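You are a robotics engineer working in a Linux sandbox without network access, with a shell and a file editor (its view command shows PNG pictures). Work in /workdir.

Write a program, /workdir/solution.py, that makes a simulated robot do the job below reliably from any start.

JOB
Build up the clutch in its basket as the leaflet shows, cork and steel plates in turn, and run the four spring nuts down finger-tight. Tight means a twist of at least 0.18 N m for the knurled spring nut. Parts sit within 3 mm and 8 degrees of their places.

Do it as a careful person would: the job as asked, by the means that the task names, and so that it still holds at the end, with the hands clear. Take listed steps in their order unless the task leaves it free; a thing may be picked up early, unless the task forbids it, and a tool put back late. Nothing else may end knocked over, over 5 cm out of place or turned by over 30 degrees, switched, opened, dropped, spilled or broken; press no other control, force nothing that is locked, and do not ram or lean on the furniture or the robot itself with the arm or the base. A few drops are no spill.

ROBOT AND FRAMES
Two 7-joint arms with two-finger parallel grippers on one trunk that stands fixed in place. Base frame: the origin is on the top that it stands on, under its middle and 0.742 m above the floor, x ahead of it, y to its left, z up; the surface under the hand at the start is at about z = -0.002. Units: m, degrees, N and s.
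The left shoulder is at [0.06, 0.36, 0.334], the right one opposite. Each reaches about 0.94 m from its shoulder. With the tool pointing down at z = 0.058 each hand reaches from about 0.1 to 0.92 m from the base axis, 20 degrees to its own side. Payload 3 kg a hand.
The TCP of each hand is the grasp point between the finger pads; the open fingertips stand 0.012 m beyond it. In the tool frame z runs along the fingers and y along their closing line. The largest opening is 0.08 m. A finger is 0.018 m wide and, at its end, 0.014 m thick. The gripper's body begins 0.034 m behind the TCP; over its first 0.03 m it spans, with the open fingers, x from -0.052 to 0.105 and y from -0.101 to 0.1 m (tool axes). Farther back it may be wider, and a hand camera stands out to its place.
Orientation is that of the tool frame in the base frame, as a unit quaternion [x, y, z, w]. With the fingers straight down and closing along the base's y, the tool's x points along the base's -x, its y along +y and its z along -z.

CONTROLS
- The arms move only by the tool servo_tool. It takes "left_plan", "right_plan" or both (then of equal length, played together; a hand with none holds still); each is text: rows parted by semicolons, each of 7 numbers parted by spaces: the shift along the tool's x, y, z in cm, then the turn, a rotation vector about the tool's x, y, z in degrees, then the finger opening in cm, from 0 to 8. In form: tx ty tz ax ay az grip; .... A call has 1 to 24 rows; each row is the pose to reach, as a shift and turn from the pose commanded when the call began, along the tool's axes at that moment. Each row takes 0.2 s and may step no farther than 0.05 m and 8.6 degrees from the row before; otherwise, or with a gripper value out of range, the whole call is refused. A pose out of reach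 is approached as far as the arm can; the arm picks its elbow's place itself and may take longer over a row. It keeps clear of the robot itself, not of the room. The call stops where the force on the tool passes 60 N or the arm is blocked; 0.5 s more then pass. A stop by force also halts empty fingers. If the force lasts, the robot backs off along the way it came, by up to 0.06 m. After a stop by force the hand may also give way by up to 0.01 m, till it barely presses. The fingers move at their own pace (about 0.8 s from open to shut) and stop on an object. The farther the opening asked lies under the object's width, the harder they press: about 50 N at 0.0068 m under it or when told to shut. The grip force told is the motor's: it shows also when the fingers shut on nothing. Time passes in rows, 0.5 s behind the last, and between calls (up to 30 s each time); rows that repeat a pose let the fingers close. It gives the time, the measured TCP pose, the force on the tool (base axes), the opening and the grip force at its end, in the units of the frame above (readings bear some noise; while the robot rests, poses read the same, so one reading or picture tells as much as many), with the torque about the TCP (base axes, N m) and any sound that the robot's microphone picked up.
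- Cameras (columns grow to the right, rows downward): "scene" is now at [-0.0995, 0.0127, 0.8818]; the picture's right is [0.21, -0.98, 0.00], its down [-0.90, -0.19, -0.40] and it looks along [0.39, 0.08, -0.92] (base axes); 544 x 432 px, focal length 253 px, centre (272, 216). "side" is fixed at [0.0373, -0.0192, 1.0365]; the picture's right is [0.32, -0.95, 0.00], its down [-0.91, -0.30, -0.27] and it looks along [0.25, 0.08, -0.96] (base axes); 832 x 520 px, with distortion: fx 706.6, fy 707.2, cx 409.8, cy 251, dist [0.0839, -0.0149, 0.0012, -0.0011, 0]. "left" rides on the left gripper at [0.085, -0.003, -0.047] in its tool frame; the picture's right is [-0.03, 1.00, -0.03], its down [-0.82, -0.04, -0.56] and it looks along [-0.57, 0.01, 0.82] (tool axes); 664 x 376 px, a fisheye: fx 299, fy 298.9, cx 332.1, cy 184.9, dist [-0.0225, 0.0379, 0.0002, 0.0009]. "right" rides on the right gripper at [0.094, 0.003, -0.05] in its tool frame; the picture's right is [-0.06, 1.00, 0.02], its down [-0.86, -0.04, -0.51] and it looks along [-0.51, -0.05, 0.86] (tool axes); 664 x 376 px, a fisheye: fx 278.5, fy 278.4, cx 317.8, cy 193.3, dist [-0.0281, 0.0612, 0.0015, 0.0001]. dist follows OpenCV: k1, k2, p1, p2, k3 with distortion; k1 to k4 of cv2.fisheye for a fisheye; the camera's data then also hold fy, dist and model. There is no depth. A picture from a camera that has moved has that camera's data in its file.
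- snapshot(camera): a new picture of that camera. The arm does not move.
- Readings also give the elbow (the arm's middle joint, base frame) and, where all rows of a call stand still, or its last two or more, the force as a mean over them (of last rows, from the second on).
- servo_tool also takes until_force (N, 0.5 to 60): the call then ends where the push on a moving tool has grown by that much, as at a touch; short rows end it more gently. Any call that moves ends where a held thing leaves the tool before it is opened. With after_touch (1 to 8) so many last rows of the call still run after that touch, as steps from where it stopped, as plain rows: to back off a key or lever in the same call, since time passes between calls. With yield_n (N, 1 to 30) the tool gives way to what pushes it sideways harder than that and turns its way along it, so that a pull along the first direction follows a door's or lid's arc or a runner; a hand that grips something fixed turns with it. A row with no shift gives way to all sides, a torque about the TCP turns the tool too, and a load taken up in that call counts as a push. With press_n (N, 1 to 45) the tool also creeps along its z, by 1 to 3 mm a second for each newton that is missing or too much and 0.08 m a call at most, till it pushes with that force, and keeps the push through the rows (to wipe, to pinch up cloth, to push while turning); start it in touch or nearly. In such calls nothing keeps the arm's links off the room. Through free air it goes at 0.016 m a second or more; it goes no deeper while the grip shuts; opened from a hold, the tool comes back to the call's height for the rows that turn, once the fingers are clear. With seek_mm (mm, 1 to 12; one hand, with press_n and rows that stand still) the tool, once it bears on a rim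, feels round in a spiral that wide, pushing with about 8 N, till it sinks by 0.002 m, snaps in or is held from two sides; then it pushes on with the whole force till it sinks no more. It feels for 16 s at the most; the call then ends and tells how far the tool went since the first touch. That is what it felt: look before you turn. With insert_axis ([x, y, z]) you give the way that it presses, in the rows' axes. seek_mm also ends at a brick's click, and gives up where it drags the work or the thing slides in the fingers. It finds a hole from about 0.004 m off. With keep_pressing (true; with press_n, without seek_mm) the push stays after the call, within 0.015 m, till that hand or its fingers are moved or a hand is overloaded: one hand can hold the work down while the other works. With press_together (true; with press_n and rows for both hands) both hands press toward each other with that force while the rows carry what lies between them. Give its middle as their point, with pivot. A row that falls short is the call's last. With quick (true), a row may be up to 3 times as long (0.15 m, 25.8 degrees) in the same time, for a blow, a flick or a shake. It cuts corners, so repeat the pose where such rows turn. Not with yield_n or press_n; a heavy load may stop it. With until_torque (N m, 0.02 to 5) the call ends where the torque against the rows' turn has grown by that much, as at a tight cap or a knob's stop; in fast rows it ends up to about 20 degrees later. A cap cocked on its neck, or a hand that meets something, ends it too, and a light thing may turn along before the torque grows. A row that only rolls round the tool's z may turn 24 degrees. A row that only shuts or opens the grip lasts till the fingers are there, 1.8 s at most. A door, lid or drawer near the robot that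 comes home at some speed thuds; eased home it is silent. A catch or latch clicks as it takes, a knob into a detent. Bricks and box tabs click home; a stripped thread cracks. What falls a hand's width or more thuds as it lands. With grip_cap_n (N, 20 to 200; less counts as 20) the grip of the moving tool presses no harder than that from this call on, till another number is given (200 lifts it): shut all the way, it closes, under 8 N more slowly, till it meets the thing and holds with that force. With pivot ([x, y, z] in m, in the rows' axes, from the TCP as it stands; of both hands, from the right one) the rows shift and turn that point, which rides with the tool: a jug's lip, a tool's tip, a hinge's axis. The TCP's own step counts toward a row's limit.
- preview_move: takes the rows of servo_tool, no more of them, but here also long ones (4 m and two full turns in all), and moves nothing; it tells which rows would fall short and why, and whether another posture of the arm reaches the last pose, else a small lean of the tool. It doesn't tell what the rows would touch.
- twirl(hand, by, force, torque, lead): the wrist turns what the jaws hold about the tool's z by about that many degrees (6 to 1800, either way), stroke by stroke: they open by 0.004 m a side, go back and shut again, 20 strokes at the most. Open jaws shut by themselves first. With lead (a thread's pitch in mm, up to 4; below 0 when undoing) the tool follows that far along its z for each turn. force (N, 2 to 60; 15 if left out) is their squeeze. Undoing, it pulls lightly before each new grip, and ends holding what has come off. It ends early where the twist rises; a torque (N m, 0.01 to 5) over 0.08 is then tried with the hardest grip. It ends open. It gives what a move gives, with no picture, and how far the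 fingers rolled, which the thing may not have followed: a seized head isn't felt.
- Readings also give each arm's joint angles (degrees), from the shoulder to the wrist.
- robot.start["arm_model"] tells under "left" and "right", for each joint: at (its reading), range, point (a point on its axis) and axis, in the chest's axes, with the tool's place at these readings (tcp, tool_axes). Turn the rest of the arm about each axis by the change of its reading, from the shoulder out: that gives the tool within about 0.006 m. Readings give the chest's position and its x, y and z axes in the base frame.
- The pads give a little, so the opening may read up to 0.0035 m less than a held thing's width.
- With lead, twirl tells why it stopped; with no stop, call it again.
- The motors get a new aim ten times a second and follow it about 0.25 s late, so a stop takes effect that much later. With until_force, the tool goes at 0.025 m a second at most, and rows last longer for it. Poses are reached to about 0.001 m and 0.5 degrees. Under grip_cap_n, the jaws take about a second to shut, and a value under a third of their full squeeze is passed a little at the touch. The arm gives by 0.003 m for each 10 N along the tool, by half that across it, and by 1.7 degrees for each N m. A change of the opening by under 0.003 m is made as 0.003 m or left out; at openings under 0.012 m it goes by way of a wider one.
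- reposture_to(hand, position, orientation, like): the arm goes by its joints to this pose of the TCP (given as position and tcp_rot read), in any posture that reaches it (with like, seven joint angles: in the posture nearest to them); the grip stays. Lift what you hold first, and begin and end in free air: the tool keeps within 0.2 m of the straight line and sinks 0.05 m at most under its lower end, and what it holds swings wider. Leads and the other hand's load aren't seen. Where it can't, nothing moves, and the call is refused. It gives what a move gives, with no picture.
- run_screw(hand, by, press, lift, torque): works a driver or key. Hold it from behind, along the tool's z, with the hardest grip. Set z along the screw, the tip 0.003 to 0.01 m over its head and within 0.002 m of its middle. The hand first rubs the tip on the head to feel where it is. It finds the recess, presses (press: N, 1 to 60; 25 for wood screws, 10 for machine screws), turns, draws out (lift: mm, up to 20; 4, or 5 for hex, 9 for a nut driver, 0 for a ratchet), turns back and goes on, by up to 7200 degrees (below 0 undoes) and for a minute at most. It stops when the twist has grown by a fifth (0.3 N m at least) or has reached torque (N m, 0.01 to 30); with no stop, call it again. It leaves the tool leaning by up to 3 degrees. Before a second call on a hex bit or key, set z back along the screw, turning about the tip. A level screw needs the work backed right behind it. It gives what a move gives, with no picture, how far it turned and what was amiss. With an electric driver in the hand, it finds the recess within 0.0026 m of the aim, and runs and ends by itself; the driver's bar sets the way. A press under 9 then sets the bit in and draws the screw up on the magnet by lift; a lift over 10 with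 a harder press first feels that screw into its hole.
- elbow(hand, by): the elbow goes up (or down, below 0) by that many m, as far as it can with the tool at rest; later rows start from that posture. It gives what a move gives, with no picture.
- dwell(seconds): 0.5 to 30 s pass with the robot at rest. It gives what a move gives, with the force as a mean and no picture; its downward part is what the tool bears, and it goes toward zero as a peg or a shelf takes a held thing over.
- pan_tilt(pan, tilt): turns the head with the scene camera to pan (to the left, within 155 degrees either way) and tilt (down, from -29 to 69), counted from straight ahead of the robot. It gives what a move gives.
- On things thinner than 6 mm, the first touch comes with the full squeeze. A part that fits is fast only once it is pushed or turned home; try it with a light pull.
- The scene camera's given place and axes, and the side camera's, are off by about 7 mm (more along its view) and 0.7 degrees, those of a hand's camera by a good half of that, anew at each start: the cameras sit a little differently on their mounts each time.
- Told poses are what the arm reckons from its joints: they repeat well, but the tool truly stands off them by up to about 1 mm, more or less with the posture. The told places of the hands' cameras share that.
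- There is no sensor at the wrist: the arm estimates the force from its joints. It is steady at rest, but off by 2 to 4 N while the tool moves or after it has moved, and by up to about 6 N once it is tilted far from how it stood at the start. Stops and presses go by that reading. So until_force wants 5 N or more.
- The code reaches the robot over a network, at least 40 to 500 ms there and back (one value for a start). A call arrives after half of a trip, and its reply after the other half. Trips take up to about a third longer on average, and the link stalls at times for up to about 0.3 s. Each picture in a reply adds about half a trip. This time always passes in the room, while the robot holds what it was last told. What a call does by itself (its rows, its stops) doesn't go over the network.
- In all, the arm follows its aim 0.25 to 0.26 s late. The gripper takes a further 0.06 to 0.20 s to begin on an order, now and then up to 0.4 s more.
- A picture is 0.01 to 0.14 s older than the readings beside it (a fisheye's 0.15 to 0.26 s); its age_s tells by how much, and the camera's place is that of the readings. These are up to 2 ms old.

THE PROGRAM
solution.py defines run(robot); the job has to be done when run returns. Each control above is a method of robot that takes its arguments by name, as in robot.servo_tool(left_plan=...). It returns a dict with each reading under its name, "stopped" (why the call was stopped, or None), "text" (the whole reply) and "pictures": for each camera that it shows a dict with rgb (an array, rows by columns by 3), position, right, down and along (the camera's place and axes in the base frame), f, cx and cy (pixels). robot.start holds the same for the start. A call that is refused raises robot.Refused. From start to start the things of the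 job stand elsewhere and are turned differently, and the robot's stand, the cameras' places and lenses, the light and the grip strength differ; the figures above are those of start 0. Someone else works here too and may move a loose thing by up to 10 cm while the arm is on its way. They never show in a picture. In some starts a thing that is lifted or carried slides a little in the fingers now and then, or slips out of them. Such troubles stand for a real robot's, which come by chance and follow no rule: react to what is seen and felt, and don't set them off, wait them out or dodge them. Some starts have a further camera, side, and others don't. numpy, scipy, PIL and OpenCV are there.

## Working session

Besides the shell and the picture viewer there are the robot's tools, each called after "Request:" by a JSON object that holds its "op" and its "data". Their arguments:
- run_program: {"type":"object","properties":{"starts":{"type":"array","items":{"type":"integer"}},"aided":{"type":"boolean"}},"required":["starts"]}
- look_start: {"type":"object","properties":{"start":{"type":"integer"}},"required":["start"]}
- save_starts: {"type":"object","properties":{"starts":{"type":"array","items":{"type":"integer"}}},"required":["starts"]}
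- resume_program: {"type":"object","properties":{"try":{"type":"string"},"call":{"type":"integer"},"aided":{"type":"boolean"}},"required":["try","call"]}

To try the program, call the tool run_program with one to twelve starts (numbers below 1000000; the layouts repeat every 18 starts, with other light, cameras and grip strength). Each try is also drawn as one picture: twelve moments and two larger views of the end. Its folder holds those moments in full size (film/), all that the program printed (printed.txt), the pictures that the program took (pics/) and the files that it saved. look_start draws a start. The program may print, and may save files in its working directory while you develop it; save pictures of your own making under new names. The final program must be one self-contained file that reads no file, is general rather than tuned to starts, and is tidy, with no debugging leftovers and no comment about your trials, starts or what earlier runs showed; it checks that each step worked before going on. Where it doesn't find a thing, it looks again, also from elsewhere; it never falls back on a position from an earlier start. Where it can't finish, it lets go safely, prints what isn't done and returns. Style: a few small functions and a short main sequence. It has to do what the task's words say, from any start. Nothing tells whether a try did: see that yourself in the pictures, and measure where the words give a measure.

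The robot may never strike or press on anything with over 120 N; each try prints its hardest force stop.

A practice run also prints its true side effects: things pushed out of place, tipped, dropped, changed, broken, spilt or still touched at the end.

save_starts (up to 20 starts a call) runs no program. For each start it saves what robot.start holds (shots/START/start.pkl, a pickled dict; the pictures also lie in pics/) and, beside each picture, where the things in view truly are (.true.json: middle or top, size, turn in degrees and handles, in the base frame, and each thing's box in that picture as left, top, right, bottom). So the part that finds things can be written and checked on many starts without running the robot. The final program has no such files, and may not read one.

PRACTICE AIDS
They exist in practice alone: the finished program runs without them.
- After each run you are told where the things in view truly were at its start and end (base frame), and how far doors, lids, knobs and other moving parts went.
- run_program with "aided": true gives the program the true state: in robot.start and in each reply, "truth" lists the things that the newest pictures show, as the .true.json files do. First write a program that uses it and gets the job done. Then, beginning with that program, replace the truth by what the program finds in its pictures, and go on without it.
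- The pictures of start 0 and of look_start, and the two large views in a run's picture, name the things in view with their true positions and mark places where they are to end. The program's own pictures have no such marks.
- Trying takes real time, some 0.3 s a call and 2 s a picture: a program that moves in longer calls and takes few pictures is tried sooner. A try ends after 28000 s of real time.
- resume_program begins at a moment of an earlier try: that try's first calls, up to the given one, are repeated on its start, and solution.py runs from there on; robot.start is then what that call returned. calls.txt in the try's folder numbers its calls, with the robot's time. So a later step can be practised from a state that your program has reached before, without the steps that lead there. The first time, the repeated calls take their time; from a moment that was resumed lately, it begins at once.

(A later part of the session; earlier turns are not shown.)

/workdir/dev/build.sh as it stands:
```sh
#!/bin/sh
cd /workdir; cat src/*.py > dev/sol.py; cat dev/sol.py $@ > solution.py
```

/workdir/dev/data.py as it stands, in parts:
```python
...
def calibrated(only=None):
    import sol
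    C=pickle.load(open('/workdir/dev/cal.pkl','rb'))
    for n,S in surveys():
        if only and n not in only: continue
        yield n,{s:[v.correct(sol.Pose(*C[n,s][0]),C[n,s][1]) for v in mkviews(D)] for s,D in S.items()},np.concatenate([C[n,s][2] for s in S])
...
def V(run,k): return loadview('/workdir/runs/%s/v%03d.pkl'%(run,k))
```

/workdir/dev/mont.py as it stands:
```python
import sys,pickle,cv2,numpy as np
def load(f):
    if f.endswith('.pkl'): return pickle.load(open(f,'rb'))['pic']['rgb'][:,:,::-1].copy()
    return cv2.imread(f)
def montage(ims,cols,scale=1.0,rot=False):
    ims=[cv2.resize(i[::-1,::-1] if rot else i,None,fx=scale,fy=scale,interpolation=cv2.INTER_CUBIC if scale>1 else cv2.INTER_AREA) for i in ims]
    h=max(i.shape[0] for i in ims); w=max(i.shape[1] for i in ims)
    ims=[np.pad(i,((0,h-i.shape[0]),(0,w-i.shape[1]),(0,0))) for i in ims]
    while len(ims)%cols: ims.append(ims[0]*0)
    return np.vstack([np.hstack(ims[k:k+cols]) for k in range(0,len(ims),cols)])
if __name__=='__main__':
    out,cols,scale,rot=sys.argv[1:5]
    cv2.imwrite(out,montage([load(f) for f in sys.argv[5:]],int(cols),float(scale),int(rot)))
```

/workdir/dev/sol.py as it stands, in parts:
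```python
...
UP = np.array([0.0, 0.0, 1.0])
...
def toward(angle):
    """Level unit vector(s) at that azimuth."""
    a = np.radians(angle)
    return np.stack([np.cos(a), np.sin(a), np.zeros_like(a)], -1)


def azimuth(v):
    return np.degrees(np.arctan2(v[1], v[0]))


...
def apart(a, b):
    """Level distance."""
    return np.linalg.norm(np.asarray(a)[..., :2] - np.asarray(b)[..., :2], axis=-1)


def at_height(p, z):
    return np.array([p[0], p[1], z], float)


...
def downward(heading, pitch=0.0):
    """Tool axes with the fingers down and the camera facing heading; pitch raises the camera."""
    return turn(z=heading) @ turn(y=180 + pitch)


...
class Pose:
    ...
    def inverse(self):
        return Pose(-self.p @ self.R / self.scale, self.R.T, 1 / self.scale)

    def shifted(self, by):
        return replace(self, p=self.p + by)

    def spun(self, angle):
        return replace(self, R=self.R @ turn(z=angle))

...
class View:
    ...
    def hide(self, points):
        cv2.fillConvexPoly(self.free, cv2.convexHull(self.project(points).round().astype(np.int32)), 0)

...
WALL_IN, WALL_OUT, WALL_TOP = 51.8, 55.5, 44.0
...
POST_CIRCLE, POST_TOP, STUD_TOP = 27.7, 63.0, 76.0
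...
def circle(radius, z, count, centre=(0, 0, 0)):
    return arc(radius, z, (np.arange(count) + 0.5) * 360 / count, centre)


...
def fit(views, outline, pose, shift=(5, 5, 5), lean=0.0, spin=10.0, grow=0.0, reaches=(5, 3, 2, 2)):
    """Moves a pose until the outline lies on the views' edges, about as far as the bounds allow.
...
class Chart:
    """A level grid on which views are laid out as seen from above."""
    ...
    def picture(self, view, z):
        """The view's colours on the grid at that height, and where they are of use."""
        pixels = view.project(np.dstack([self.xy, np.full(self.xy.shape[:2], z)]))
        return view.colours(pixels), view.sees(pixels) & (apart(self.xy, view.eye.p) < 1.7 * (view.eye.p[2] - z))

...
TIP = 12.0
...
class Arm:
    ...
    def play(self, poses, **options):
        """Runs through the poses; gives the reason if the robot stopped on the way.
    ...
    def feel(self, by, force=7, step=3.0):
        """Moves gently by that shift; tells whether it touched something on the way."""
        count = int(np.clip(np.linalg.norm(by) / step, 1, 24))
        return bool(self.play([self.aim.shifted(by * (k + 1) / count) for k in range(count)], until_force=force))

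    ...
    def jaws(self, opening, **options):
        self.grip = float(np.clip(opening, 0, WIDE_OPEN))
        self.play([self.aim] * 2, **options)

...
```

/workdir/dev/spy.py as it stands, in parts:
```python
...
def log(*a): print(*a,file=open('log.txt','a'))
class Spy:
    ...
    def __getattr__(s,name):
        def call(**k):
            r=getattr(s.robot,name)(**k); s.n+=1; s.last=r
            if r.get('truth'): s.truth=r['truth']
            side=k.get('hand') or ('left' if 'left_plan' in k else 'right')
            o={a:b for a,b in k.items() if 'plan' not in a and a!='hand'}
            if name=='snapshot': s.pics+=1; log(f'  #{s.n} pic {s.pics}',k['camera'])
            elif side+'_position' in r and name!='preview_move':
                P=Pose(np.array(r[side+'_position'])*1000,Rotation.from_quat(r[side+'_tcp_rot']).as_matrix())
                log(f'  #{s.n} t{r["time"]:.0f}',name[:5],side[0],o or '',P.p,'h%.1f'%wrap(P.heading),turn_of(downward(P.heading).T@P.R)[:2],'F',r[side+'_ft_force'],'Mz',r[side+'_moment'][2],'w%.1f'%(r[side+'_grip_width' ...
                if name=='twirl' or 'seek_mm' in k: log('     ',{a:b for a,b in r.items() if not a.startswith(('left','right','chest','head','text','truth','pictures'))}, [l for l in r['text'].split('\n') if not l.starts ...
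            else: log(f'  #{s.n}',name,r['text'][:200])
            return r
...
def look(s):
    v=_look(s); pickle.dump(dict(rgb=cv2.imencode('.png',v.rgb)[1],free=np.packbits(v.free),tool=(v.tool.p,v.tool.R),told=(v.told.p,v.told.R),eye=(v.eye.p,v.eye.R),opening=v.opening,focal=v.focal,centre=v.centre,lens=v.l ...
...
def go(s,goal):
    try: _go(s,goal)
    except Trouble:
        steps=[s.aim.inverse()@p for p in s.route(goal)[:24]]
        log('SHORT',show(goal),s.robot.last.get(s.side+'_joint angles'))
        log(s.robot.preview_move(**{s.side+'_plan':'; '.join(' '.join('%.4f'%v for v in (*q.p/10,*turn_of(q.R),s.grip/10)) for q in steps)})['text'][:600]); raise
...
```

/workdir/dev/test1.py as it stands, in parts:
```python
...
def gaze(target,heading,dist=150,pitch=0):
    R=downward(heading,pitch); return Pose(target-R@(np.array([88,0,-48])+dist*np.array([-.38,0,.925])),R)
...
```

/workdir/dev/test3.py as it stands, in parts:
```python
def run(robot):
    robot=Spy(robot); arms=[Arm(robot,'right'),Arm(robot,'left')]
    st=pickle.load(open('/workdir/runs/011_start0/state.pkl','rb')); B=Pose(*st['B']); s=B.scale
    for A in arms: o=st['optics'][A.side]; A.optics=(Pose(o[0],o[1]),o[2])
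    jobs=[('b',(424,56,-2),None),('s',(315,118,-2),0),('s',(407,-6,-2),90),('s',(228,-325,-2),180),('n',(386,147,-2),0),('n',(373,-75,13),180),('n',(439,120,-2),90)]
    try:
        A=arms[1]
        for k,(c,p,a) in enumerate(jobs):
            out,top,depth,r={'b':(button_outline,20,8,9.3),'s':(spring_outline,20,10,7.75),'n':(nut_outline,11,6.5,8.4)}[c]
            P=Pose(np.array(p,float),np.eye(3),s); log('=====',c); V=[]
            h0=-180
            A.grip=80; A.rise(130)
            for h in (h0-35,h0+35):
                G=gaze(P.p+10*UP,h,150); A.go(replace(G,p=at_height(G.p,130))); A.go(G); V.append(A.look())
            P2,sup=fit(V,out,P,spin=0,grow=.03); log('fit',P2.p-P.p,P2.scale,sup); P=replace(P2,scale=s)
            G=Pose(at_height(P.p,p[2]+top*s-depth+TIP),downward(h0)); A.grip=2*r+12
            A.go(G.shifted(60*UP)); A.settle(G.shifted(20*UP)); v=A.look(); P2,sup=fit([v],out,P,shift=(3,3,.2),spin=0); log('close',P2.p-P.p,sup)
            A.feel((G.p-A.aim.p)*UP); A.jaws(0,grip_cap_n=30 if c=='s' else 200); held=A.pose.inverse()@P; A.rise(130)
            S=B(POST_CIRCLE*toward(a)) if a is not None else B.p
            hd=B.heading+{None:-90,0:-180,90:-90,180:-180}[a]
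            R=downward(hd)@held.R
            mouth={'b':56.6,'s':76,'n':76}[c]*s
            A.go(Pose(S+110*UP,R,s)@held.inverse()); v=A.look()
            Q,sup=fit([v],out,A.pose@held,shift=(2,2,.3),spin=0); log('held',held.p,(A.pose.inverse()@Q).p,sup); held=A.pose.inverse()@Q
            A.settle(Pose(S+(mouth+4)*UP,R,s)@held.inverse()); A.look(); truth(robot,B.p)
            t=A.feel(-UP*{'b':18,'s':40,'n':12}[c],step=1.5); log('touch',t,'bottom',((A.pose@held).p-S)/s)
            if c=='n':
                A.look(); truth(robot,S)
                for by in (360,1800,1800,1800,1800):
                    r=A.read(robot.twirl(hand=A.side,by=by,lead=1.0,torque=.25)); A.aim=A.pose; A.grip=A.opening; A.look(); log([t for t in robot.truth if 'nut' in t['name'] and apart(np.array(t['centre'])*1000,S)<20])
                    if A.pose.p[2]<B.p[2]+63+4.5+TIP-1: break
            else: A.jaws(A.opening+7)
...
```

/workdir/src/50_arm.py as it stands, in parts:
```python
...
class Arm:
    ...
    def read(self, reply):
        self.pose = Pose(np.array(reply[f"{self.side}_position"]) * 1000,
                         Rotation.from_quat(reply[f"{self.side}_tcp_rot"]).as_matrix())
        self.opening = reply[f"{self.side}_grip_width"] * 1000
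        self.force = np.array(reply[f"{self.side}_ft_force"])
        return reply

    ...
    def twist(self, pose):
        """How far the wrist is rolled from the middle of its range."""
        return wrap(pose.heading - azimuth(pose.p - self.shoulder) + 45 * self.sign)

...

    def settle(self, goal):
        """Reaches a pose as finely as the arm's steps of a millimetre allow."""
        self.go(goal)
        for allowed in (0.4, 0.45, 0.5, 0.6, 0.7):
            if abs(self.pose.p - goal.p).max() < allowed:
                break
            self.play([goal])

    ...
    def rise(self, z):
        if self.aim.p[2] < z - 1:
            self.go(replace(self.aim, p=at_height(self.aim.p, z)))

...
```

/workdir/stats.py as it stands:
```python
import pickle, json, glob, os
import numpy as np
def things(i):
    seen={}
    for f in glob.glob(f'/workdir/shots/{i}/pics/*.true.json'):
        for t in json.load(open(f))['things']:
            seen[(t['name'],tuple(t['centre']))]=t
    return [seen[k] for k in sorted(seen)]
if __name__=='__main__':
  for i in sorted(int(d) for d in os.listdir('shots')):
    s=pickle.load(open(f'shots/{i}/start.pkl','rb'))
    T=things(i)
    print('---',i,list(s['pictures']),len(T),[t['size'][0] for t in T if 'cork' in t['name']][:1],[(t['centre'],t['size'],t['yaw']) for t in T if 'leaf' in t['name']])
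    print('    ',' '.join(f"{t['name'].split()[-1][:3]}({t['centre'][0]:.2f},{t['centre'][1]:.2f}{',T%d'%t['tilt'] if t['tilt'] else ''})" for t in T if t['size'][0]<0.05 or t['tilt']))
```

View /workdir/v/a.png

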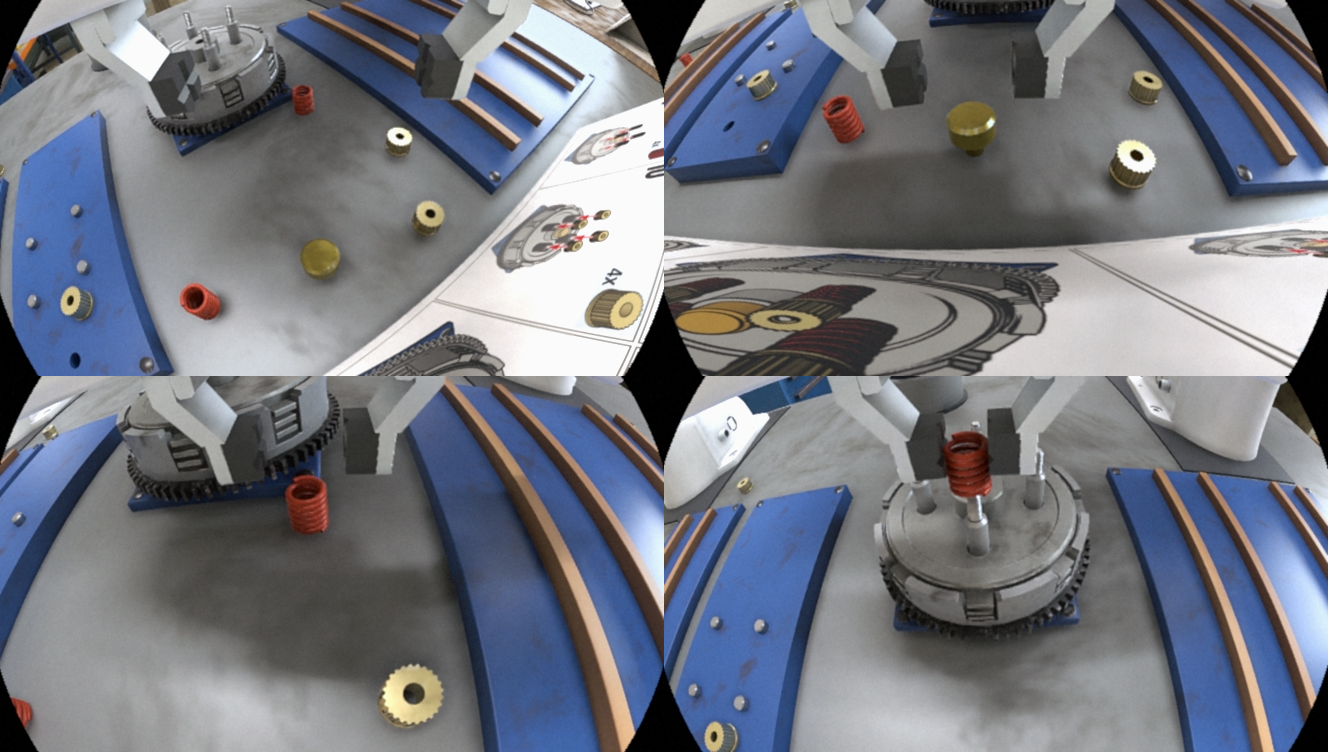

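```bash
cd /workdir
python - <<'E'
s=open('src/50_arm.py').read()
s=s.replace("""        self.force = np.array(reply[f"{self.side}_ft_force"])
""","""        self.joints = np.array(reply[f"{self.side}_joint angles"])
""")
s=s.replace("""    def settle(""",'''    def straighten(self):
        """Brings the elbow back upright, since it wanders over many moves."""
        if max(abs(self.joints[[2, 4]])) > 25:
            bearing = azimuth(self.aim.p - self.shoulder)
            like = [-bearing, 0, 0, self.joints[3], 0, self.joints[5], self.twist(self.aim) - 45 * self.sign]
            self.read(self.robot.reposture_to(hand=self.side, position=(self.aim.p / 1000).tolist(), like=list(map(float, like)),
                                              orientation=Rotation.from_matrix(self.aim.R).as_quat().tolist()))
            self.aim = self.pose

    def settle(''')
open('src/50_arm.py','w').write(s)
s=open('dev/spy.py').read()
s=s.replace("r[side+'_grip_force'],r.get('stopped') or ''","r[side+'_grip_force'],np.round(r[side+'_joint angles']).astype(int),(r.get('stopped') or '').split('): ')[-1][:160].split('; the comm')[0]")
s=s.replace("if 'plan' not in a and a!='hand'","if 'plan' not in a and a not in ('hand','position','orientation','like')")
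open('dev/spy.py','w').write(s)
s=open('dev/test3.py').read()
s=s.replace("h0=-180","h0=0").replace("A.grip=80; A.rise(130)","A.grip=80; A.rise(160); A.straighten()").replace("A.go(Pose(S+110*UP,R,s)@held.inverse());","A.go(Pose(S+130*UP,R,s)@held.inverse()); A.straighten();").replace("(h0-35,h0+35)","(h0-45,h0+45)").replace("{None:-90,0:-180,90:-90,180:-180}","{None:-45,0:0,90:-90,180:0}").replace("; held=A.pose.inverse()@Q","")
open('dev/test3.py','w').write(s)
E
dev/build.sh dev/spy.py dev/test1.py dev/test3.py
```

```text
(no output)
```

Request:
{"op": "resume_program", "data": {"try": "011_start0", "call": 212, "aided": true}}

```text
start 0: the program ran to its end; ended at 461 s after 79 calls; force stops 0; side effects: none; picture: runs/014_start0/film.png
truly, at the start (base frame, m): cork-lined plate middle [0.244, 0.252, 0.019], turned -91.0 degrees; toothed steel plate middle [0.251, -0.239, 0.018], turned -81.0 degrees; cork-lined plate middle [0.251, 0.387, 0.019], turned -85.0 degrees; toothed steel plate middle [0.362, -0.244, 0.018], turned -106.0 degrees; cork-lined plate middle [0.385, 0.37, 0.019], turned -89.0 degrees; pressure plate middle [0.376, 0.251, 0.025], turned -94.0 degrees; brass thrust button middle [0.424, 0.056, 0.008], turned 25.0 degrees; clutch spring middle [0.315, 0.118, 0.008], turned 43.0 degrees; clutch spring middle [0.165, 0.083, 0.008], turned 96.0 degrees; clutch spring middle [0.407, -0.006, 0.008], turned 95.0 degrees; clutch spring middle [0.228, -0.325, 0.008], turned -78.0 degrees; knurled spring nut middle [0.386, 0.147, 0.004], turned 120.0 degrees; knurled spring nut middle [0.131, -0.199, 0.004], turned 5.0 degrees; knurled spring nut middle [0.439, 0.12, 0.004], turned 47.0 degrees; knurled spring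 nut middle [0.373, -0.075, 0.018], turned -105.0 degrees; clutch pack leaflet middle [0.572, 0.084, 0.138], turned -91.0 degrees
truly, at the end (base frame, m): cork-lined plate middle [0.246, 0.072, 0.036], turned -1.0 degrees; pressure plate middle [0.246, 0.072, 0.046], turned 179.0 degrees; brass thrust button middle [0.246, 0.072, 0.054], turned -21.0 degrees; clutch spring middle [0.274, 0.071, 0.052], turned 31.0 degrees; clutch spring middle [0.165, 0.083, 0.008], turned 96.0 degrees; clutch spring middle [0.246, 0.1, 0.052], turned 4.0 degrees; clutch spring middle [0.228, -0.325, 0.008], turned -78.0 degrees; knurled spring nut middle [0.386, 0.147, 0.004], turned 120.0 degrees; knurled spring nut middle [0.131, -0.199, 0.004], turned 5.0 degrees; knurled spring nut middle [0.439, 0.12, 0.004], turned 47.0 degrees; knurled spring nut middle [0.373, -0.075, 0.018], turned -105.0 degrees; large gear middle [0.377, -0.419, 0.009], turned -78.0 degrees; medium plain gear middle [0.177, -0.467, 0.009], turned -64.0 degrees; large ball bearing middle [0.223, -0.544, 0.005], turned -147.0 degrees; brass selector sleeve middle [0.329, -0.582, 0.005], turned -35.0 degrees; black spacer middle [0.398, -0.595, 0.005], turned -46.0 degrees
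FAILED
```

```bash
cd /workdir; grep -v '^  #.*\(servo\|pic\)' runs/014_start0/log.txt | grep -v TRUTH | cut -c1-420 | head -70
```

```text
===== b
  #2 t348 repos l  [228.6  55.2 160.1] h-136.0 [ 0.21 -0.53] F [0.3, -1.8, -0.8] Mz -0.1 w79.4 0.2 [ 61 -15   0 165   1  30 -76]  
fit [ 0.56  0.54 -0.61] 0.9851357441724655 0.7501388416251783
close [ 1.1   0.43 -0.01] 0.4889425475398945
held [-0.26 -0.36 24.91] [-2.18  0.24 24.85] 0.512207308677331
touch True bottom [ 0.19 -0.11 44.62]
===== s
fit [-0.14  0.68  0.02] 0.9629466474555198 0.736770722111566
close [-0.22 -0.04 -0.02] 0.2716931266714399
held [ 0.29  0.69 22.08] [-1.36  0.42 22.09] 0.5098016830584791
touch True bottom [-0.36  0.29 60.75]
===== s
fit [0.47 0.32 0.45] 0.9599782213400951 0.7386769607740901
close [ 1.09  0.39 -0.03] 0.46711032791693824
held [-0.13  0.32 21.85] [-0.78  0.16 21.91] 0.7012147940619774
touch True bottom [-0.3  -0.13 43.98]
===== s
SHORT [ 249.92 -346.92  130.  ] h-45.0 ax[ 0. -0.] s1.000 [41.2, 40.7, 37.1, 99.0, -30.0, 50.8, 38.1]
  #79 preview_move left hand would fall short: row 3 (row 3: the arm would meet the other arm; short by 0.024 m and 3.0 degrees; no clear posture reaches the last pose from here; it does with the tool turned by [-15.0, 
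left hand would fall short: row 3 (row 3: the arm would meet the other arm; short by 0.024 m and 3.0 degrees; no clear posture reaches the last pose from here; it does with the tool turned by [-15.0, 0.0, 0.0] degrees about the base axes)
Traceback (most recent call last):
  File "solution.py", line 622, in run
    G=gaze(P.p+10*UP,h,150); A.go(replace(G,p=at_height(G.p,130))); A.go(G); V.append(A.look())
                             ~~~~^^^^^^^^^^^^^^^^^^^^^^^^^^^^^^^^^
  File "solution.py", line 572, in go
    try: _go(s,goal)
         ~~~^^^^^^^^
  File "solution.py", line 507, in go
    raise Trouble(stopped or f"the {self.side} hand fell short")
<run_path>.Trouble: the left hand fell short
```

```bash
cd /workdir; grep '^  #7[4-8]' runs/014_start0/log.txt | cut -c1-120; tail -4 runs/014_start0/calls.txt | cut -c1-150; sed -i "s/enumerate(jobs)/enumerate(jobs[4:5]+[('n',(373,-75,13),90)])/" dev/test3.py; dev/build.sh dev/spy.py dev/test1.py dev/test3.py
```

```text
  #74 t453 servo l  [246.7 100.6 130.3] h-91.0 [-0.08 -0.08] F [0.6, -0.2, -0.7] Mz -0.04 w21.4 0.0 [ 67 -14 -15 171  -9
  #75 t454 servo l  [246.   46.2 157.3] h-91.0 [-0.16  0.  ] F [0.6, -0.4, -0.7] Mz -0.25 w80.0 0.1 [ 70 -12 -12 162  -5
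  #76 pic 18 left
  #77 t456 servo l  [245.9  47.  160.1] h-91.0 [-0.16  0.  ] F [0.7, -0.4, -1.1] Mz -0.13 w80.0 0.2 [ 70 -12 -12 162  -5
  #78 t461 servo l  [ 249.7 -277.1  135.7] h-53.1 [0.26 0.26] F [1.2, 0.9, 0.5] Mz -0.07 w80.0 0.0 [ 41  41  37  99 -30 
288 454.8 s snapshot
289 456.0 s servo_tool
290 460.9 s servo_tool
291 461.2 s preview_move
```

Request:
{"op": "resume_program", "data": {"try": "014_start0", "call": 288, "aided": true}}

```text
start 0: the program ran to its end; ended at 798 s after 70 calls; force stops 0; side effects: none; picture: runs/015_start0/film.png
truly, at the start (base frame, m): cork-lined plate middle [0.244, 0.252, 0.019], turned -91.0 degrees; toothed steel plate middle [0.251, -0.239, 0.018], turned -81.0 degrees; cork-lined plate middle [0.251, 0.387, 0.019], turned -85.0 degrees; toothed steel plate middle [0.362, -0.244, 0.018], turned -106.0 degrees; cork-lined plate middle [0.385, 0.37, 0.019], turned -89.0 degrees; pressure plate middle [0.376, 0.251, 0.025], turned -94.0 degrees; brass thrust button middle [0.424, 0.056, 0.008], turned 25.0 degrees; clutch spring middle [0.315, 0.118, 0.008], turned 43.0 degrees; clutch spring middle [0.165, 0.083, 0.008], turned 96.0 degrees; clutch spring middle [0.407, -0.006, 0.008], turned 95.0 degrees; clutch spring middle [0.228, -0.325, 0.008], turned -78.0 degrees; knurled spring nut middle [0.386, 0.147, 0.004], turned 120.0 degrees; knurled spring nut middle [0.131, -0.199, 0.004], turned 5.0 degrees; knurled spring nut middle [0.439, 0.12, 0.004], turned 47.0 degrees; knurled spring nut middle [0.373, -0.075, 0.018], turned -105.0 degrees; clutch pack leaflet middle [0.572, 0.084, 0.138], turned -91.0 degrees
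truly, at the end (base frame, m): cork-lined plate middle [0.245, 0.072, 0.036], turned -1.0 degrees; pressure plate middle [0.246, 0.072, 0.046], turned 178.0 degrees; brass thrust button middle [0.246, 0.072, 0.054], turned -21.0 degrees; clutch spring middle [0.274, 0.071, 0.052], turned 31.0 degrees; clutch spring middle [0.165, 0.083, 0.008], turned 96.0 degrees; clutch spring middle [0.246, 0.1, 0.052], turned 2.0 degrees; clutch spring middle [0.228, -0.325, 0.008], turned -78.0 degrees; knurled spring nut middle [0.272, 0.099, 0.047], turned 120.0 degrees; knurled spring nut middle [0.131, -0.199, 0.004], turned 5.0 degrees; knurled spring nut middle [0.439, 0.12, 0.004], turned 47.0 degrees; knurled spring nut middle [0.246, 0.1, 0.068], turned 117.0 degrees; clutch pack leaflet middle [0.572, 0.084, 0.138], turned -91.0 degrees; brass selector sleeve middle [0.329, -0.582, 0.005], turned -35.0 degrees; large ball bearing middle [0.223, -0.544, 0.005], turned -147.0 degrees; black spacer middle [0.398, -0.595, 0.005], turned -46.0 degrees; small ball bearing middle [0.356, -0.749, 0.004], turned -91.0 degrees
```

```bash
cd /workdir; grep -v '^  #.*\(servo\|pic\)' runs/015_start0/log.txt | grep -v TRUTH | cut -c1-420 | head -70
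```

```text
===== n
fit [0.39 0.75 0.46] 0.9747768814599292 0.7932446385006416
close [-0.43 -0.06 -0.06] 0.6891518976165877
held [ 0.22  0.09 21.74] [ 1.17 -0.32 21.79] 0.26492385856182094
touch True bottom [ 0.59  0.02 75.5 ]
  #24 t507 twirl l {'by': 360, 'lead': 1.0, 'torque': 0.25} [274.8  72.7  91.9] h-60.7 [-0.2   0.12] F [-0.3, -1.0, -1.1] Mz -0.09 w0.0 22.6 [ 52   2   1 163  -1  15  -7] the grip shut on nothing 
      {'stopped': 'the grip shut on nothing', 'time': 507.2, 'fingers rolled': 240.0, 'strokes': 2} ['fingers rolled: 240.0', 'strokes: 2', 'stopped: the grip shut on nothing']
[]
  #26 t510 twirl l {'by': 1800, 'lead': 1.0, 'torque': 0.25} [274.8  72.7  91.9] h-60.7 [-0.2   0.12] F [-0.4, -0.9, -1.1] Mz -0.1 w0.0 23.2 [ 52   2   1 163  -1  15  -7] the jaws are shut, and hold nothing 
      {'stopped': 'the jaws are shut, and hold nothing', 'time': 510.0, 'fingers rolled': 0.0, 'strokes': 0} ['fingers rolled: 0.0', 'strokes: 0', 'stopped: the jaws are shut, and hold nothing']
[]
  #28 t513 twirl l {'by': 1800, 'lead': 1.0, 'torque': 0.25} [274.8  72.7  91.9] h-60.7 [-0.2   0.12] F [-0.5, -1.1, -1.1] Mz -0.1 w0.0 23.6 [ 52   2   1 163  -1  15  -7] the jaws are shut, and hold nothing 
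      {'stopped': 'the jaws are shut, and hold nothing', 'time': 512.7, 'fingers rolled': 0.0, 'strokes': 0} ['fingers rolled: 0.0', 'strokes: 0', 'stopped: the jaws are shut, and hold nothing']
[]
  #30 t515 twirl l {'by': 1800, 'lead': 1.0, 'torque': 0.25} [274.8  72.7  91.9] h-60.7 [-0.2   0.12] F [-0.4, -1.0, -1.2] Mz -0.1 w0.0 23.3 [ 52   2   1 163  -1  15  -7] the jaws are shut, and hold nothing 
      {'stopped': 'the jaws are shut, and hold nothing', 'time': 515.4, 'fingers rolled': 0.0, 'strokes': 0} ['fingers rolled: 0.0', 'strokes: 0', 'stopped: the jaws are shut, and hold nothing']
[]
  #32 t518 twirl l {'by': 1800, 'lead': 1.0, 'torque': 0.25} [274.8  72.7  91.9] h-60.7 [-0.2   0.12] F [-0.3, -0.9, -1.1] Mz -0.11 w0.0 23.0 [ 52   2   1 163  -1  15  -7] the jaws are shut, and hold nothing 
      {'stopped': 'the jaws are shut, and hold nothing', 'time': 518.1, 'fingers rolled': 0.0, 'strokes': 0} ['fingers rolled: 0.0', 'strokes: 0', 'stopped: the jaws are shut, and hold nothing']
[]
===== n
fit [-0.03 -0.13  0.52] 0.981901904052526 0.7748867361129465
close [-0.23 -0.05 -0.07] 0.5908457538013159
held [ 0.19  0.43 16.18] [ 1.18 -0.08 16.24] 0.6796227163842287
touch True bottom [ 0.12  0.09 69.69]
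  #58 t578 twirl l {'by': 360, 'lead': 1.0, 'torque': 0.25} [246.9 100.   83.1] h-91.0 [ 0.4  -0.41] F [-0.8, -0.9, -0.8] Mz -0.06 w25.6 0.1 [ 47  -1   8 170   4  11 -39]  
      {'stopped': None, 'time': 577.6, 'fingers rolled': 360.0, 'strokes': 4} ['fingers rolled: 360.0', 'strokes: 4']
[{'name': 'knurled spring nut', 'centre': [0.246, 0.1, 0.071], 'size': [0.018, 0.018, 0.011], 'yaw': 165.0, 'tilt': 0, 'foot_top_z': [0.066, 0.077]}]
  #60 t640 twirl l {'by': 1800, 'lead': 1.0, 'torque': 0.25} [246.7 100.   80.7] h118.3 [-0.55 -0.47] F [0.7, 0.8, -1.3] Mz -0.18 w25.3 0.0 [  35    0   20  169    4   11 -190]  
      {'stopped': None, 'time': 640.2, 'fingers rolled': 1050.0, 'strokes': 7} ['fingers rolled: 1050.0', 'strokes: 7']
[{'name': 'knurled spring nut', 'centre': [0.246, 0.1, 0.069], 'size': [0.018, 0.018, 0.011], 'yaw': -160.0, 'tilt': 0, 'foot_top_z': [0.063, 0.074]}]
  #62 t694 twirl l {'by': 1800, 'lead': 1.0, 'torque': 0.25} [246.3  99.6  79.3] h-114.8 [ 0.21 -0.54] F [-1.2, 0.9, -0.3] Mz -0.21 w25.0 0.1 [ 30   0  25 170   2  10 -62] the twist at the wrist rose to the torque asked for 
      {'stopped': 'the twist at the wrist rose to the torque asked for', 'time': 694.4, 'fingers rolled': 408.0, 'strokes': 6} ['fingers rolled: 408.0', 'strokes: 6', 'stopped: the twist at the wrist rose to the torque asked for']
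[{'name': 'knurled spring nut', 'centre': [0.246, 0.1, 0.068], 'size': [0.018, 0.018, 0.011], 'yaw': 119.0, 'tilt': 0, 'foot_top_z': [0.062, 0.073]}]
  #64 t757 twirl l {'by': 1800, 'lead': 1.0, 'torque': 0.25} [248.8 101.6  79.9] h-159.3 [-0.03 -0.47] F [-0.7, -1.5, -0.9] Mz -0.13 w25.3 0.0 [  28    0   26  170    2   10 -107]  
      {'stopped': None, 'time': 756.6, 'fingers rolled': 585.0, 'strokes': 7} ['fingers rolled: 585.0', 'strokes: 7']
[{'name': 'knurled spring nut', 'centre': [0.246, 0.1, 0.068], 'size': [0.018, 0.018, 0.011], 'yaw': 118.0, 'tilt': 0, 'foot_top_z': [0.062, 0.073]}]
  #66 t794 twirl l {'by': 1800, 'lead': 1.0, 'torque': 0.25} [246.6 100.4  80.1] h-74.5 [0.64 0.09] F [0.8, 0.3, -0.7] Mz -0.14 w25.3 0.1 [ 28   0  27 170   3  11 -23] the twist at the wrist rose to the torque asked for 
      {'stopped': 'the twist at the wrist rose to the torque asked for', 'time': 794.1, 'fingers rolled': 275.0, 'strokes': 4} ['fingers rolled: 275.0', 'strokes: 4', 'stopped: the twist at the wrist rose to the torque asked for']
[{'name': 'knurled spring nut', 'centre': [0.246, 0.1, 0.068], 'size': [0.018, 0.018, 0.011], 'yaw': 117.0, 'tilt': 0, 'foot_top_z': [0.062, 0.073]}]
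```

```bash
cd /workdir
tail -6 runs/015_start0/calls.txt; sed -n '/===== n/,/touch/p' runs/015_start0/log.txt | grep -m2 until_force | cut -c1-200
cat > dev/test4.py <<'E'
def run(robot):
    robot=Spy(robot); arms=[Arm(robot,'right'),Arm(robot,'left')]
    st=pickle.load(open('/workdir/runs/011_start0/state.pkl','rb')); B=Pose(*st['B']); s=B.scale
    for A in arms: o=st['optics'][A.side]; A.optics=(Pose(o[0],o[1]),o[2])
    try:
        A=arms[1]; A.grip=A.opening; N=A.pose
        def yaw(): A.look(); log('YAW',[(t['centre'],t['yaw'],t['tilt']) for t in robot.truth if 'nut' in t['name'] and apart(np.array(t['centre'])*1000,A.pose.p)<12])
        A.rise(160); A.straighten()
        P=Pose(np.array([439,120,-2.]),np.eye(3),s); V=[]; A.grip=80
        for h in (-45,45):
            G=gaze(P.p+10*UP,h,150); A.go(replace(G,p=at_height(G.p,130))); A.go(G); V.append(A.look())
        P,sup=fit(V,nut_outline,P,spin=0,grow=.03)
        G=Pose(at_height(P.p,-2+4.5+TIP),downward(0)); A.grip=28
        A.go(G.shifted(80*UP)); A.settle(G.shifted(20*UP)); A.feel((G.p-A.aim.p)*UP); A.jaws(0); held=A.pose.inverse()@P; A.rise(130)
        S=B(POST_CIRCLE*toward(0)); T=Pose(S+80*UP,np.eye(3),s)@held.inverse(); T=Pose(T.p,downward(0)); A.go(T.shifted(30*UP)); A.straighten()
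        for d in [(-2,0),(-1,0),(0,0),(1,0),(2,0),(0,-2),(0,-1),(0,1),(0,2)]:
            A.settle(T.shifted([*d,0])); t=A.feel(-UP*14,step=1.5); log('touch',d,t,'bottom',A.pose.p-T.p+80*UP); A.rise(T.p[2])
        yaw()
        for d in [(2,0),(0,-2),(0,0)]:
            A.settle(T.shifted([*d,0])); t=A.feel(-UP*14,step=1.5); log('touch',d,t,'bottom',A.pose.p-T.p+80*UP)
            A.play([A.aim]*3,press_n=8,seek_mm=3); log('seek',A.pose.p-T.p+80*UP); yaw(); A.aim=A.pose; A.rise(T.p[2])
        A.settle(T); A.feel(-UP*14,step=1.5)
        if A.pose.p[2]-T.p[2]+80>73: A.play([A.aim]*3,press_n=8,seek_mm=3); A.aim=A.pose
        A.jaws(26); A.rise(130); yaw()
        N=Pose(N.p,downward(-90)); A.go(N.shifted(50*UP)); A.straighten(); A.settle(N.shifted(15*UP)); A.feel(-15*UP)
        for roll in (2,5,12):
            A.jaws(0); log('shut',robot.last['left_moment']); A.play([A.aim.spun(roll*k/4) for k in (1,2,3,4,4,4)]); log('rolled',roll,robot.last['left_moment']); A.jaws(25); log('open',robot.last['left_moment']); yaw()
        for tq in (.4,.8):
            A.read(robot.twirl(hand=A.side,by=360,lead=1.0,torque=tq)); A.aim=A.pose; A.grip=A.opening; yaw()
    except Exception: log(traceback.format_exc()); print('FAILED')
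E
dev/build.sh dev/spy.py dev/test1.py dev/test4.py; cd dev; python - <<'E'
from data import *
ims=[]
for k,c in ((5,(350,250)),(6,(350,250)),(17,(350,250)),(18,(350,250)),(21,(350,250)),(24,(340,190))):
    im=V('015_start0',k).rgb[:,:,::-1]; ims.append(im[c[1]-75:c[1]+75,c[0]-75:c[0]+75])
cv2.imwrite('/workdir/v/a.png',montage(ims,3,2.6,True))
E
```

```text
353 756.9 s snapshot
354 794.1 s twirl
355 794.4 s snapshot
356 796.5 s servo_tool
357 797.9 s servo_tool
358 798.2 s snapshot
  #13 t474 servo l {'until_force': 7} [386.1 147.9  20.3] h0.1 [-0.    0.23] F [-0.9, -0.6, 1.7] Mz -0.27 w29.1 0.0 [ 45  20  -6 154  23   6  16] the force on the tool changed by as much as was asked 
  #22 t485 servo l {'until_force': 7} [275.1  71.6  95.6] h-0.7 [-0.34 -0.11] F [-1.1, -0.8, -0.1] Mz -0.13 w15.0 50.1 [ 63   1  -9 163   0  16  53] the force on the tool changed by as much as was ask
```

View /workdir/v/a.png

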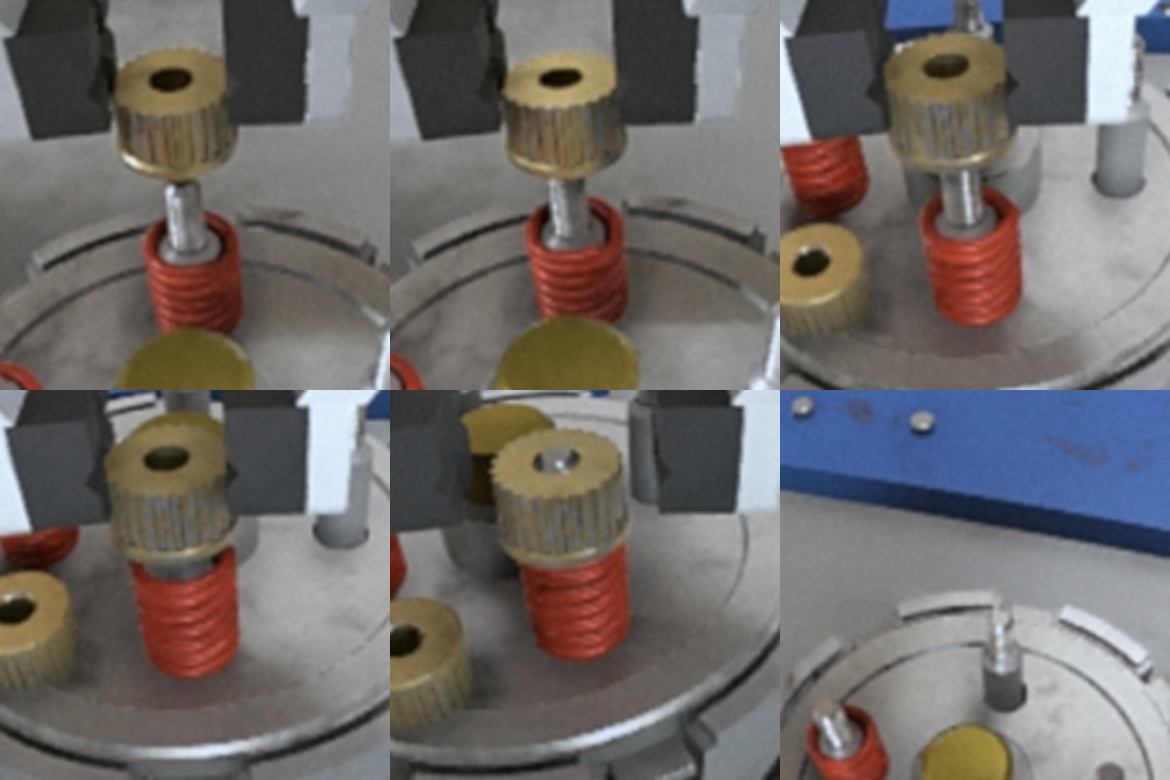

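Request:
{"op": "resume_program", "data": {"try": "015_start0", "call": 355, "aided": true}}

```text
start 0: the program ran to its end; ended at 992 s after 99 calls; force stops 0; side effects: the hand isn't clear of cl spring2; picture: runs/016_start0/film.png
truly, at the start (base frame, m): cork-lined plate middle [0.244, 0.252, 0.019], turned -91.0 degrees; toothed steel plate middle [0.251, -0.239, 0.018], turned -81.0 degrees; cork-lined plate middle [0.251, 0.387, 0.019], turned -85.0 degrees; toothed steel plate middle [0.362, -0.244, 0.018], turned -106.0 degrees; cork-lined plate middle [0.385, 0.37, 0.019], turned -89.0 degrees; pressure plate middle [0.376, 0.251, 0.025], turned -94.0 degrees; brass thrust button middle [0.424, 0.056, 0.008], turned 25.0 degrees; clutch spring middle [0.315, 0.118, 0.008], turned 43.0 degrees; clutch spring middle [0.165, 0.083, 0.008], turned 96.0 degrees; clutch spring middle [0.407, -0.006, 0.008], turned 95.0 degrees; clutch spring middle [0.228, -0.325, 0.008], turned -78.0 degrees; knurled spring nut middle [0.386, 0.147, 0.004], turned 120.0 degrees; knurled spring nut middle [0.131, -0.199, 0.004], turned 5.0 degrees; knurled spring nut middle [0.439, 0.12, 0.004], turned 47.0 degrees; knurled spring nut middle [0.373, -0.075, 0.018], turned -105.0 degrees; clutch pack leaflet middle [0.572, 0.084, 0.138], turned -91.0 degrees
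truly, at the end (base frame, m): cork-lined plate middle [0.247, 0.072, 0.026], turned -91.0 degrees; cork-lined plate middle [0.245, 0.072, 0.036], turned -1.0 degrees; cork-lined plate middle [0.247, 0.072, 0.031], turned -136.0 degrees; pressure plate middle [0.246, 0.072, 0.046], turned 178.0 degrees; brass thrust button middle [0.246, 0.072, 0.054], turned -21.0 degrees; clutch spring middle [0.274, 0.071, 0.052], turned 31.0 degrees; clutch spring middle [0.165, 0.083, 0.008], turned 96.0 degrees; clutch spring middle [0.246, 0.1, 0.052], turned 1.0 degrees; clutch spring middle [0.228, -0.325, 0.008], turned -78.0 degrees; knurled spring nut middle [0.272, 0.099, 0.047], turned 120.0 degrees; knurled spring nut middle [0.131, -0.199, 0.004], turned 5.0 degrees; knurled spring nut middle [0.274, 0.072, 0.072], turned 46.0 degrees; knurled spring nut middle [0.246, 0.1, 0.068], turned 115.0 degrees; clutch pack leaflet middle [0.572, 0.084, 0.138], turned -91.0 degrees; brass selector sleeve middle [0.329, -0.582, 0.005], turned -35.0 degrees; large ball bearing middle [0.223, -0.544, 0.005], turned -147.0 degrees
```

```bash
cd /workdir; grep -v '^  #.*\(servo\|pic\)' runs/016_start0/log.txt | grep -v TRUTH | cut -c1-480 | head -70
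```

```text
touch (-2, 0) True bottom [-0.49  0.43 69.17]
touch (-1, 0) True bottom [-1.19 -0.37 75.77]
touch (0, 0) True bottom [-0.39  0.23 69.27]
touch (1, 0) True bottom [ 0.71 -0.17 76.07]
touch (2, 0) True bottom [ 2.61 -0.67 76.87]
touch (0, -2) True bottom [-0.19 -2.27 76.77]
touch (0, -1) True bottom [ 0.11 -0.47 75.77]
touch (0, 1) True bottom [ 0.31  0.93 75.57]
touch (0, 2) True bottom [ 0.01  1.23 75.67]
YAW [([0.274, 0.073, 0.083], 47.0, 2)]
touch (2, 0) True bottom [ 2.41  0.33 76.67]
      {'stopped': 'stopped in row 3 (left hand): it sank and bears again, or is held from two sides; the commanded pose is now the measured one', 'time': 872.3, 'the left tool went since the first touch': [-0.0033, 0.0008, -0.0071], 'stopped in row 3 (left hand)': 'it sank and bears again, or is held from two sides; the commanded pose is now the measured one'} ['the left tool went since the first touch: [-0.0033, 0.0008, -0.0071]', 'stopped in row 3 (left hand): it sank and b
seek [-0.29  0.33 69.47]
YAW [([0.274, 0.072, 0.072], 47.0, 0)]
touch (0, -2) True bottom [ 0.41 -2.87 76.87]
      {'stopped': 'stopped in row 3 (left hand): it sank and bears again, or is held from two sides; the commanded pose is now the measured one', 'time': 883.8, 'the left tool went since the first touch': [-0.0009, 0.0028, -0.0073], 'stopped in row 3 (left hand)': 'it sank and bears again, or is held from two sides; the commanded pose is now the measured one'} ['the left tool went since the first touch: [-0.0009, 0.0028, -0.0073]', 'stopped in row 3 (left hand): it sank and b
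seek [-0.49  0.03 69.57]
YAW [([0.274, 0.072, 0.072], 47.0, 0)]
touch (0, 0) True bottom [-0.49  0.33 69.57]
      {'stopped': 'stopped in row 3 (left hand): it sank and bears again, or is held from two sides; the commanded pose is now the measured one', 'time': 895.2, 'the left tool went since the first touch': [0.0, 0.0, 0.0], 'stopped in row 3 (left hand)': 'it sank and bears again, or is held from two sides; the commanded pose is now the measured one'} ['the left tool went since the first touch: [0.0, 0.0, 0.0]', 'stopped in row 3 (left hand): it sank and bears again, or is held
seek [-0.49  0.33 69.57]
YAW [([0.274, 0.072, 0.072], 46.0, 0)]
YAW [([0.274, 0.072, 0.072], 46.0, 0)]
shut [-0.21, -0.24, -0.21]
rolled 2 [-0.38, 0.03, -0.11]
open [-0.29, -0.04, -0.11]
YAW [([0.246, 0.1, 0.068], 117.0, 0)]
shut [-0.21, -0.27, -0.19]
rolled 5 [-0.03, -0.14, -0.09]
open [-0.11, 0.05, -0.18]
YAW [([0.246, 0.1, 0.068], 117.0, 0)]
shut [-0.17, 0.24, -0.16]
rolled 12 [0.05, -0.13, 0.08]
open [0.12, -0.12, -0.09]
YAW [([0.246, 0.1, 0.068], 116.0, 0)]
  #96 t963 twirl l {'by': 360, 'lead': 1.0, 'torque': 0.4} [246.6 100.6  79.7] h-110.6 [ 0.01 -0.41] F [-1.7, -1.1, 0.0] Mz -0.14 w24.6 0.0 [ 36   0  18 170   2  10 -58] the twist at the wrist rose to the torque asked for 
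      {'stopped': 'the twist at the wrist rose to the torque asked for', 'time': 963.3, 'fingers rolled': 182.0, 'strokes': 5} ['fingers rolled: 182.0', 'strokes: 5', 'stopped: the twist at the wrist rose to the torque asked for']
YAW [([0.246, 0.1, 0.068], 116.0, 0)]
  #98 t992 twirl l {'by': 360, 'lead': 1.0, 'torque': 0.8} [246.6 100.1  79.6] h-110.5 [ 0.55 -0.59] F [0.2, -0.4, -0.4] Mz -0.02 w25.3 0.1 [ 32   0  23 170   4  10 -60]  
      {'stopped': None, 'time': 991.9, 'fingers rolled': 360.0, 'strokes': 4} ['fingers rolled: 360.0', 'strokes: 4']
YAW [([0.246, 0.1, 0.068], 115.0, 0)]
```

```bash
cd /workdir
cd dev; python - <<'E'
from data import *
for n in range(38):
    T=things(n); L=[t for t in T if 'clutch pack' in t['name']][0]; a=np.radians(L['yaw']+90); u=np.array([np.cos(a),np.sin(a)])
    P=[t for t in T if any(k in t['name'] for k in ('spring','button','plate'))]
    d=[((np.array(t['centre'][:2])-L['centre'][:2])@u+L['size'][1]/2)*1000 for t in P]
    hard=[]
    for t in P:
        r=[np.hypot(t['centre'][0]-.06,t['centre'][1]-s*.36) for s in (1,-1)]
        if min(r)<.30 and t['size'][0]<.05 or min(r)<.21: hard.append('%s(%d,%d)'%(t['name'][:2],*np.array(t['centre'][:2])*1000))
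    if n<18: print(n,'%.0f'%max(d),*hard,end=' ')
    tl=[(n,t['name'][:7],t['tilt'],t['size'],t['foot_top_z']) for t in P if t['tilt']]
    if tl or n<18: print(*tl)
E
cat > t4.py <<'E'
from data import *
from sol import *
K=pickle.load(open('kit.pkl','rb')); ims=[]
for n,VV,cloud in calibrated((0,21,33,37)):
    views=VV['left']+VV['right']; B=Pose(*K[n][-1][1:]); chart=Chart((20,-500),(620,520),1.6)
    A=[];G=[]
    for v in views:
        v.hide(B(np.r_[circle(57,WALL_TOP,16)[0],circle(60,15,16)[0]]))
        c,g=chart.picture(v,B.p[2]+10); c[~g]=np.nan; A.append(c); G.append(g)
    import warnings; warnings.simplefilter('ignore')
    m=np.nan_to_num(np.nanmedian(A,0)); m[np.sum(G,0)<3]=0
    ims.append(m.astype(np.uint8)[::-1,::-1,::-1])
cv2.imwrite('/workdir/v/a.png',montage(ims,2))
E
python t4.py
```

```text
0 -32 cl(165,83) cl(228,-325) co(251,387) kn(131,-199) 
1 7 cl(154,-119) co(243,337) (1, 'brass t', 180, [0.019, 0.019, 0.021], [-0.002, 0.019])
2 -27 br(68,-115) to(244,-284) 
3 -0 cl(201,-172) co(250,388) 
4 -66 cl(243,-378) kn(136,-160) kn(155,97) kn(163,-200) to(242,-297) (4, 'clutch ', 90, [0.016, 0.016, 0.021], [-0.007, 0.015])
5 -12 br(224,-212) 
6 -77 kn(207,-152) 
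7 -15 cl(205,-309) 
8 -2 cl(337,-379) kn(166,102) kn(318,-210) to(242,-292) 
9 -7 br(224,-113) cl(175,-187) kn(171,-151) 
10 -57 br(220,-172) cl(334,-333) co(238,393) kn(155,231) 
11 -13 co(232,401) co(245,264) kn(176,-100) 
12 -76 (12, 'clutch ', 90, [0.017, 0.017, 0.022], [-0.004, 0.016])
13 -36 
14 1 br(208,201) cl(246,-260) 
15 17 cl(144,-141) cl(292,170) kn(156,188) kn(284,-313) (15, 'clutch ', 90, [0.016, 0.016, 0.022], [-0.008, 0.014])
16 26 kn(171,-124) 
17 -60 cl(298,-184) kn(229,-356) (17, 'clutch ', 90, [0.016, 0.016, 0.021], [-0.01, 0.013])
(19, 'brass t', 180, [0.019, 0.019, 0.021], [-0.002, 0.019])
(22, 'clutch ', 90, [0.016, 0.016, 0.021], [-0.007, 0.015])
(30, 'clutch ', 90, [0.017, 0.017, 0.022], [-0.003, 0.015])
(33, 'clutch ', 90, [0.016, 0.016, 0.022], [-0.008, 0.014])
(35, 'clutch ', 90, [0.016, 0.016, 0.021], [-0.01, 0.013])
(37, 'brass t', 90, [0.019, 0.019, 0.021], [-0.005, 0.021])
```

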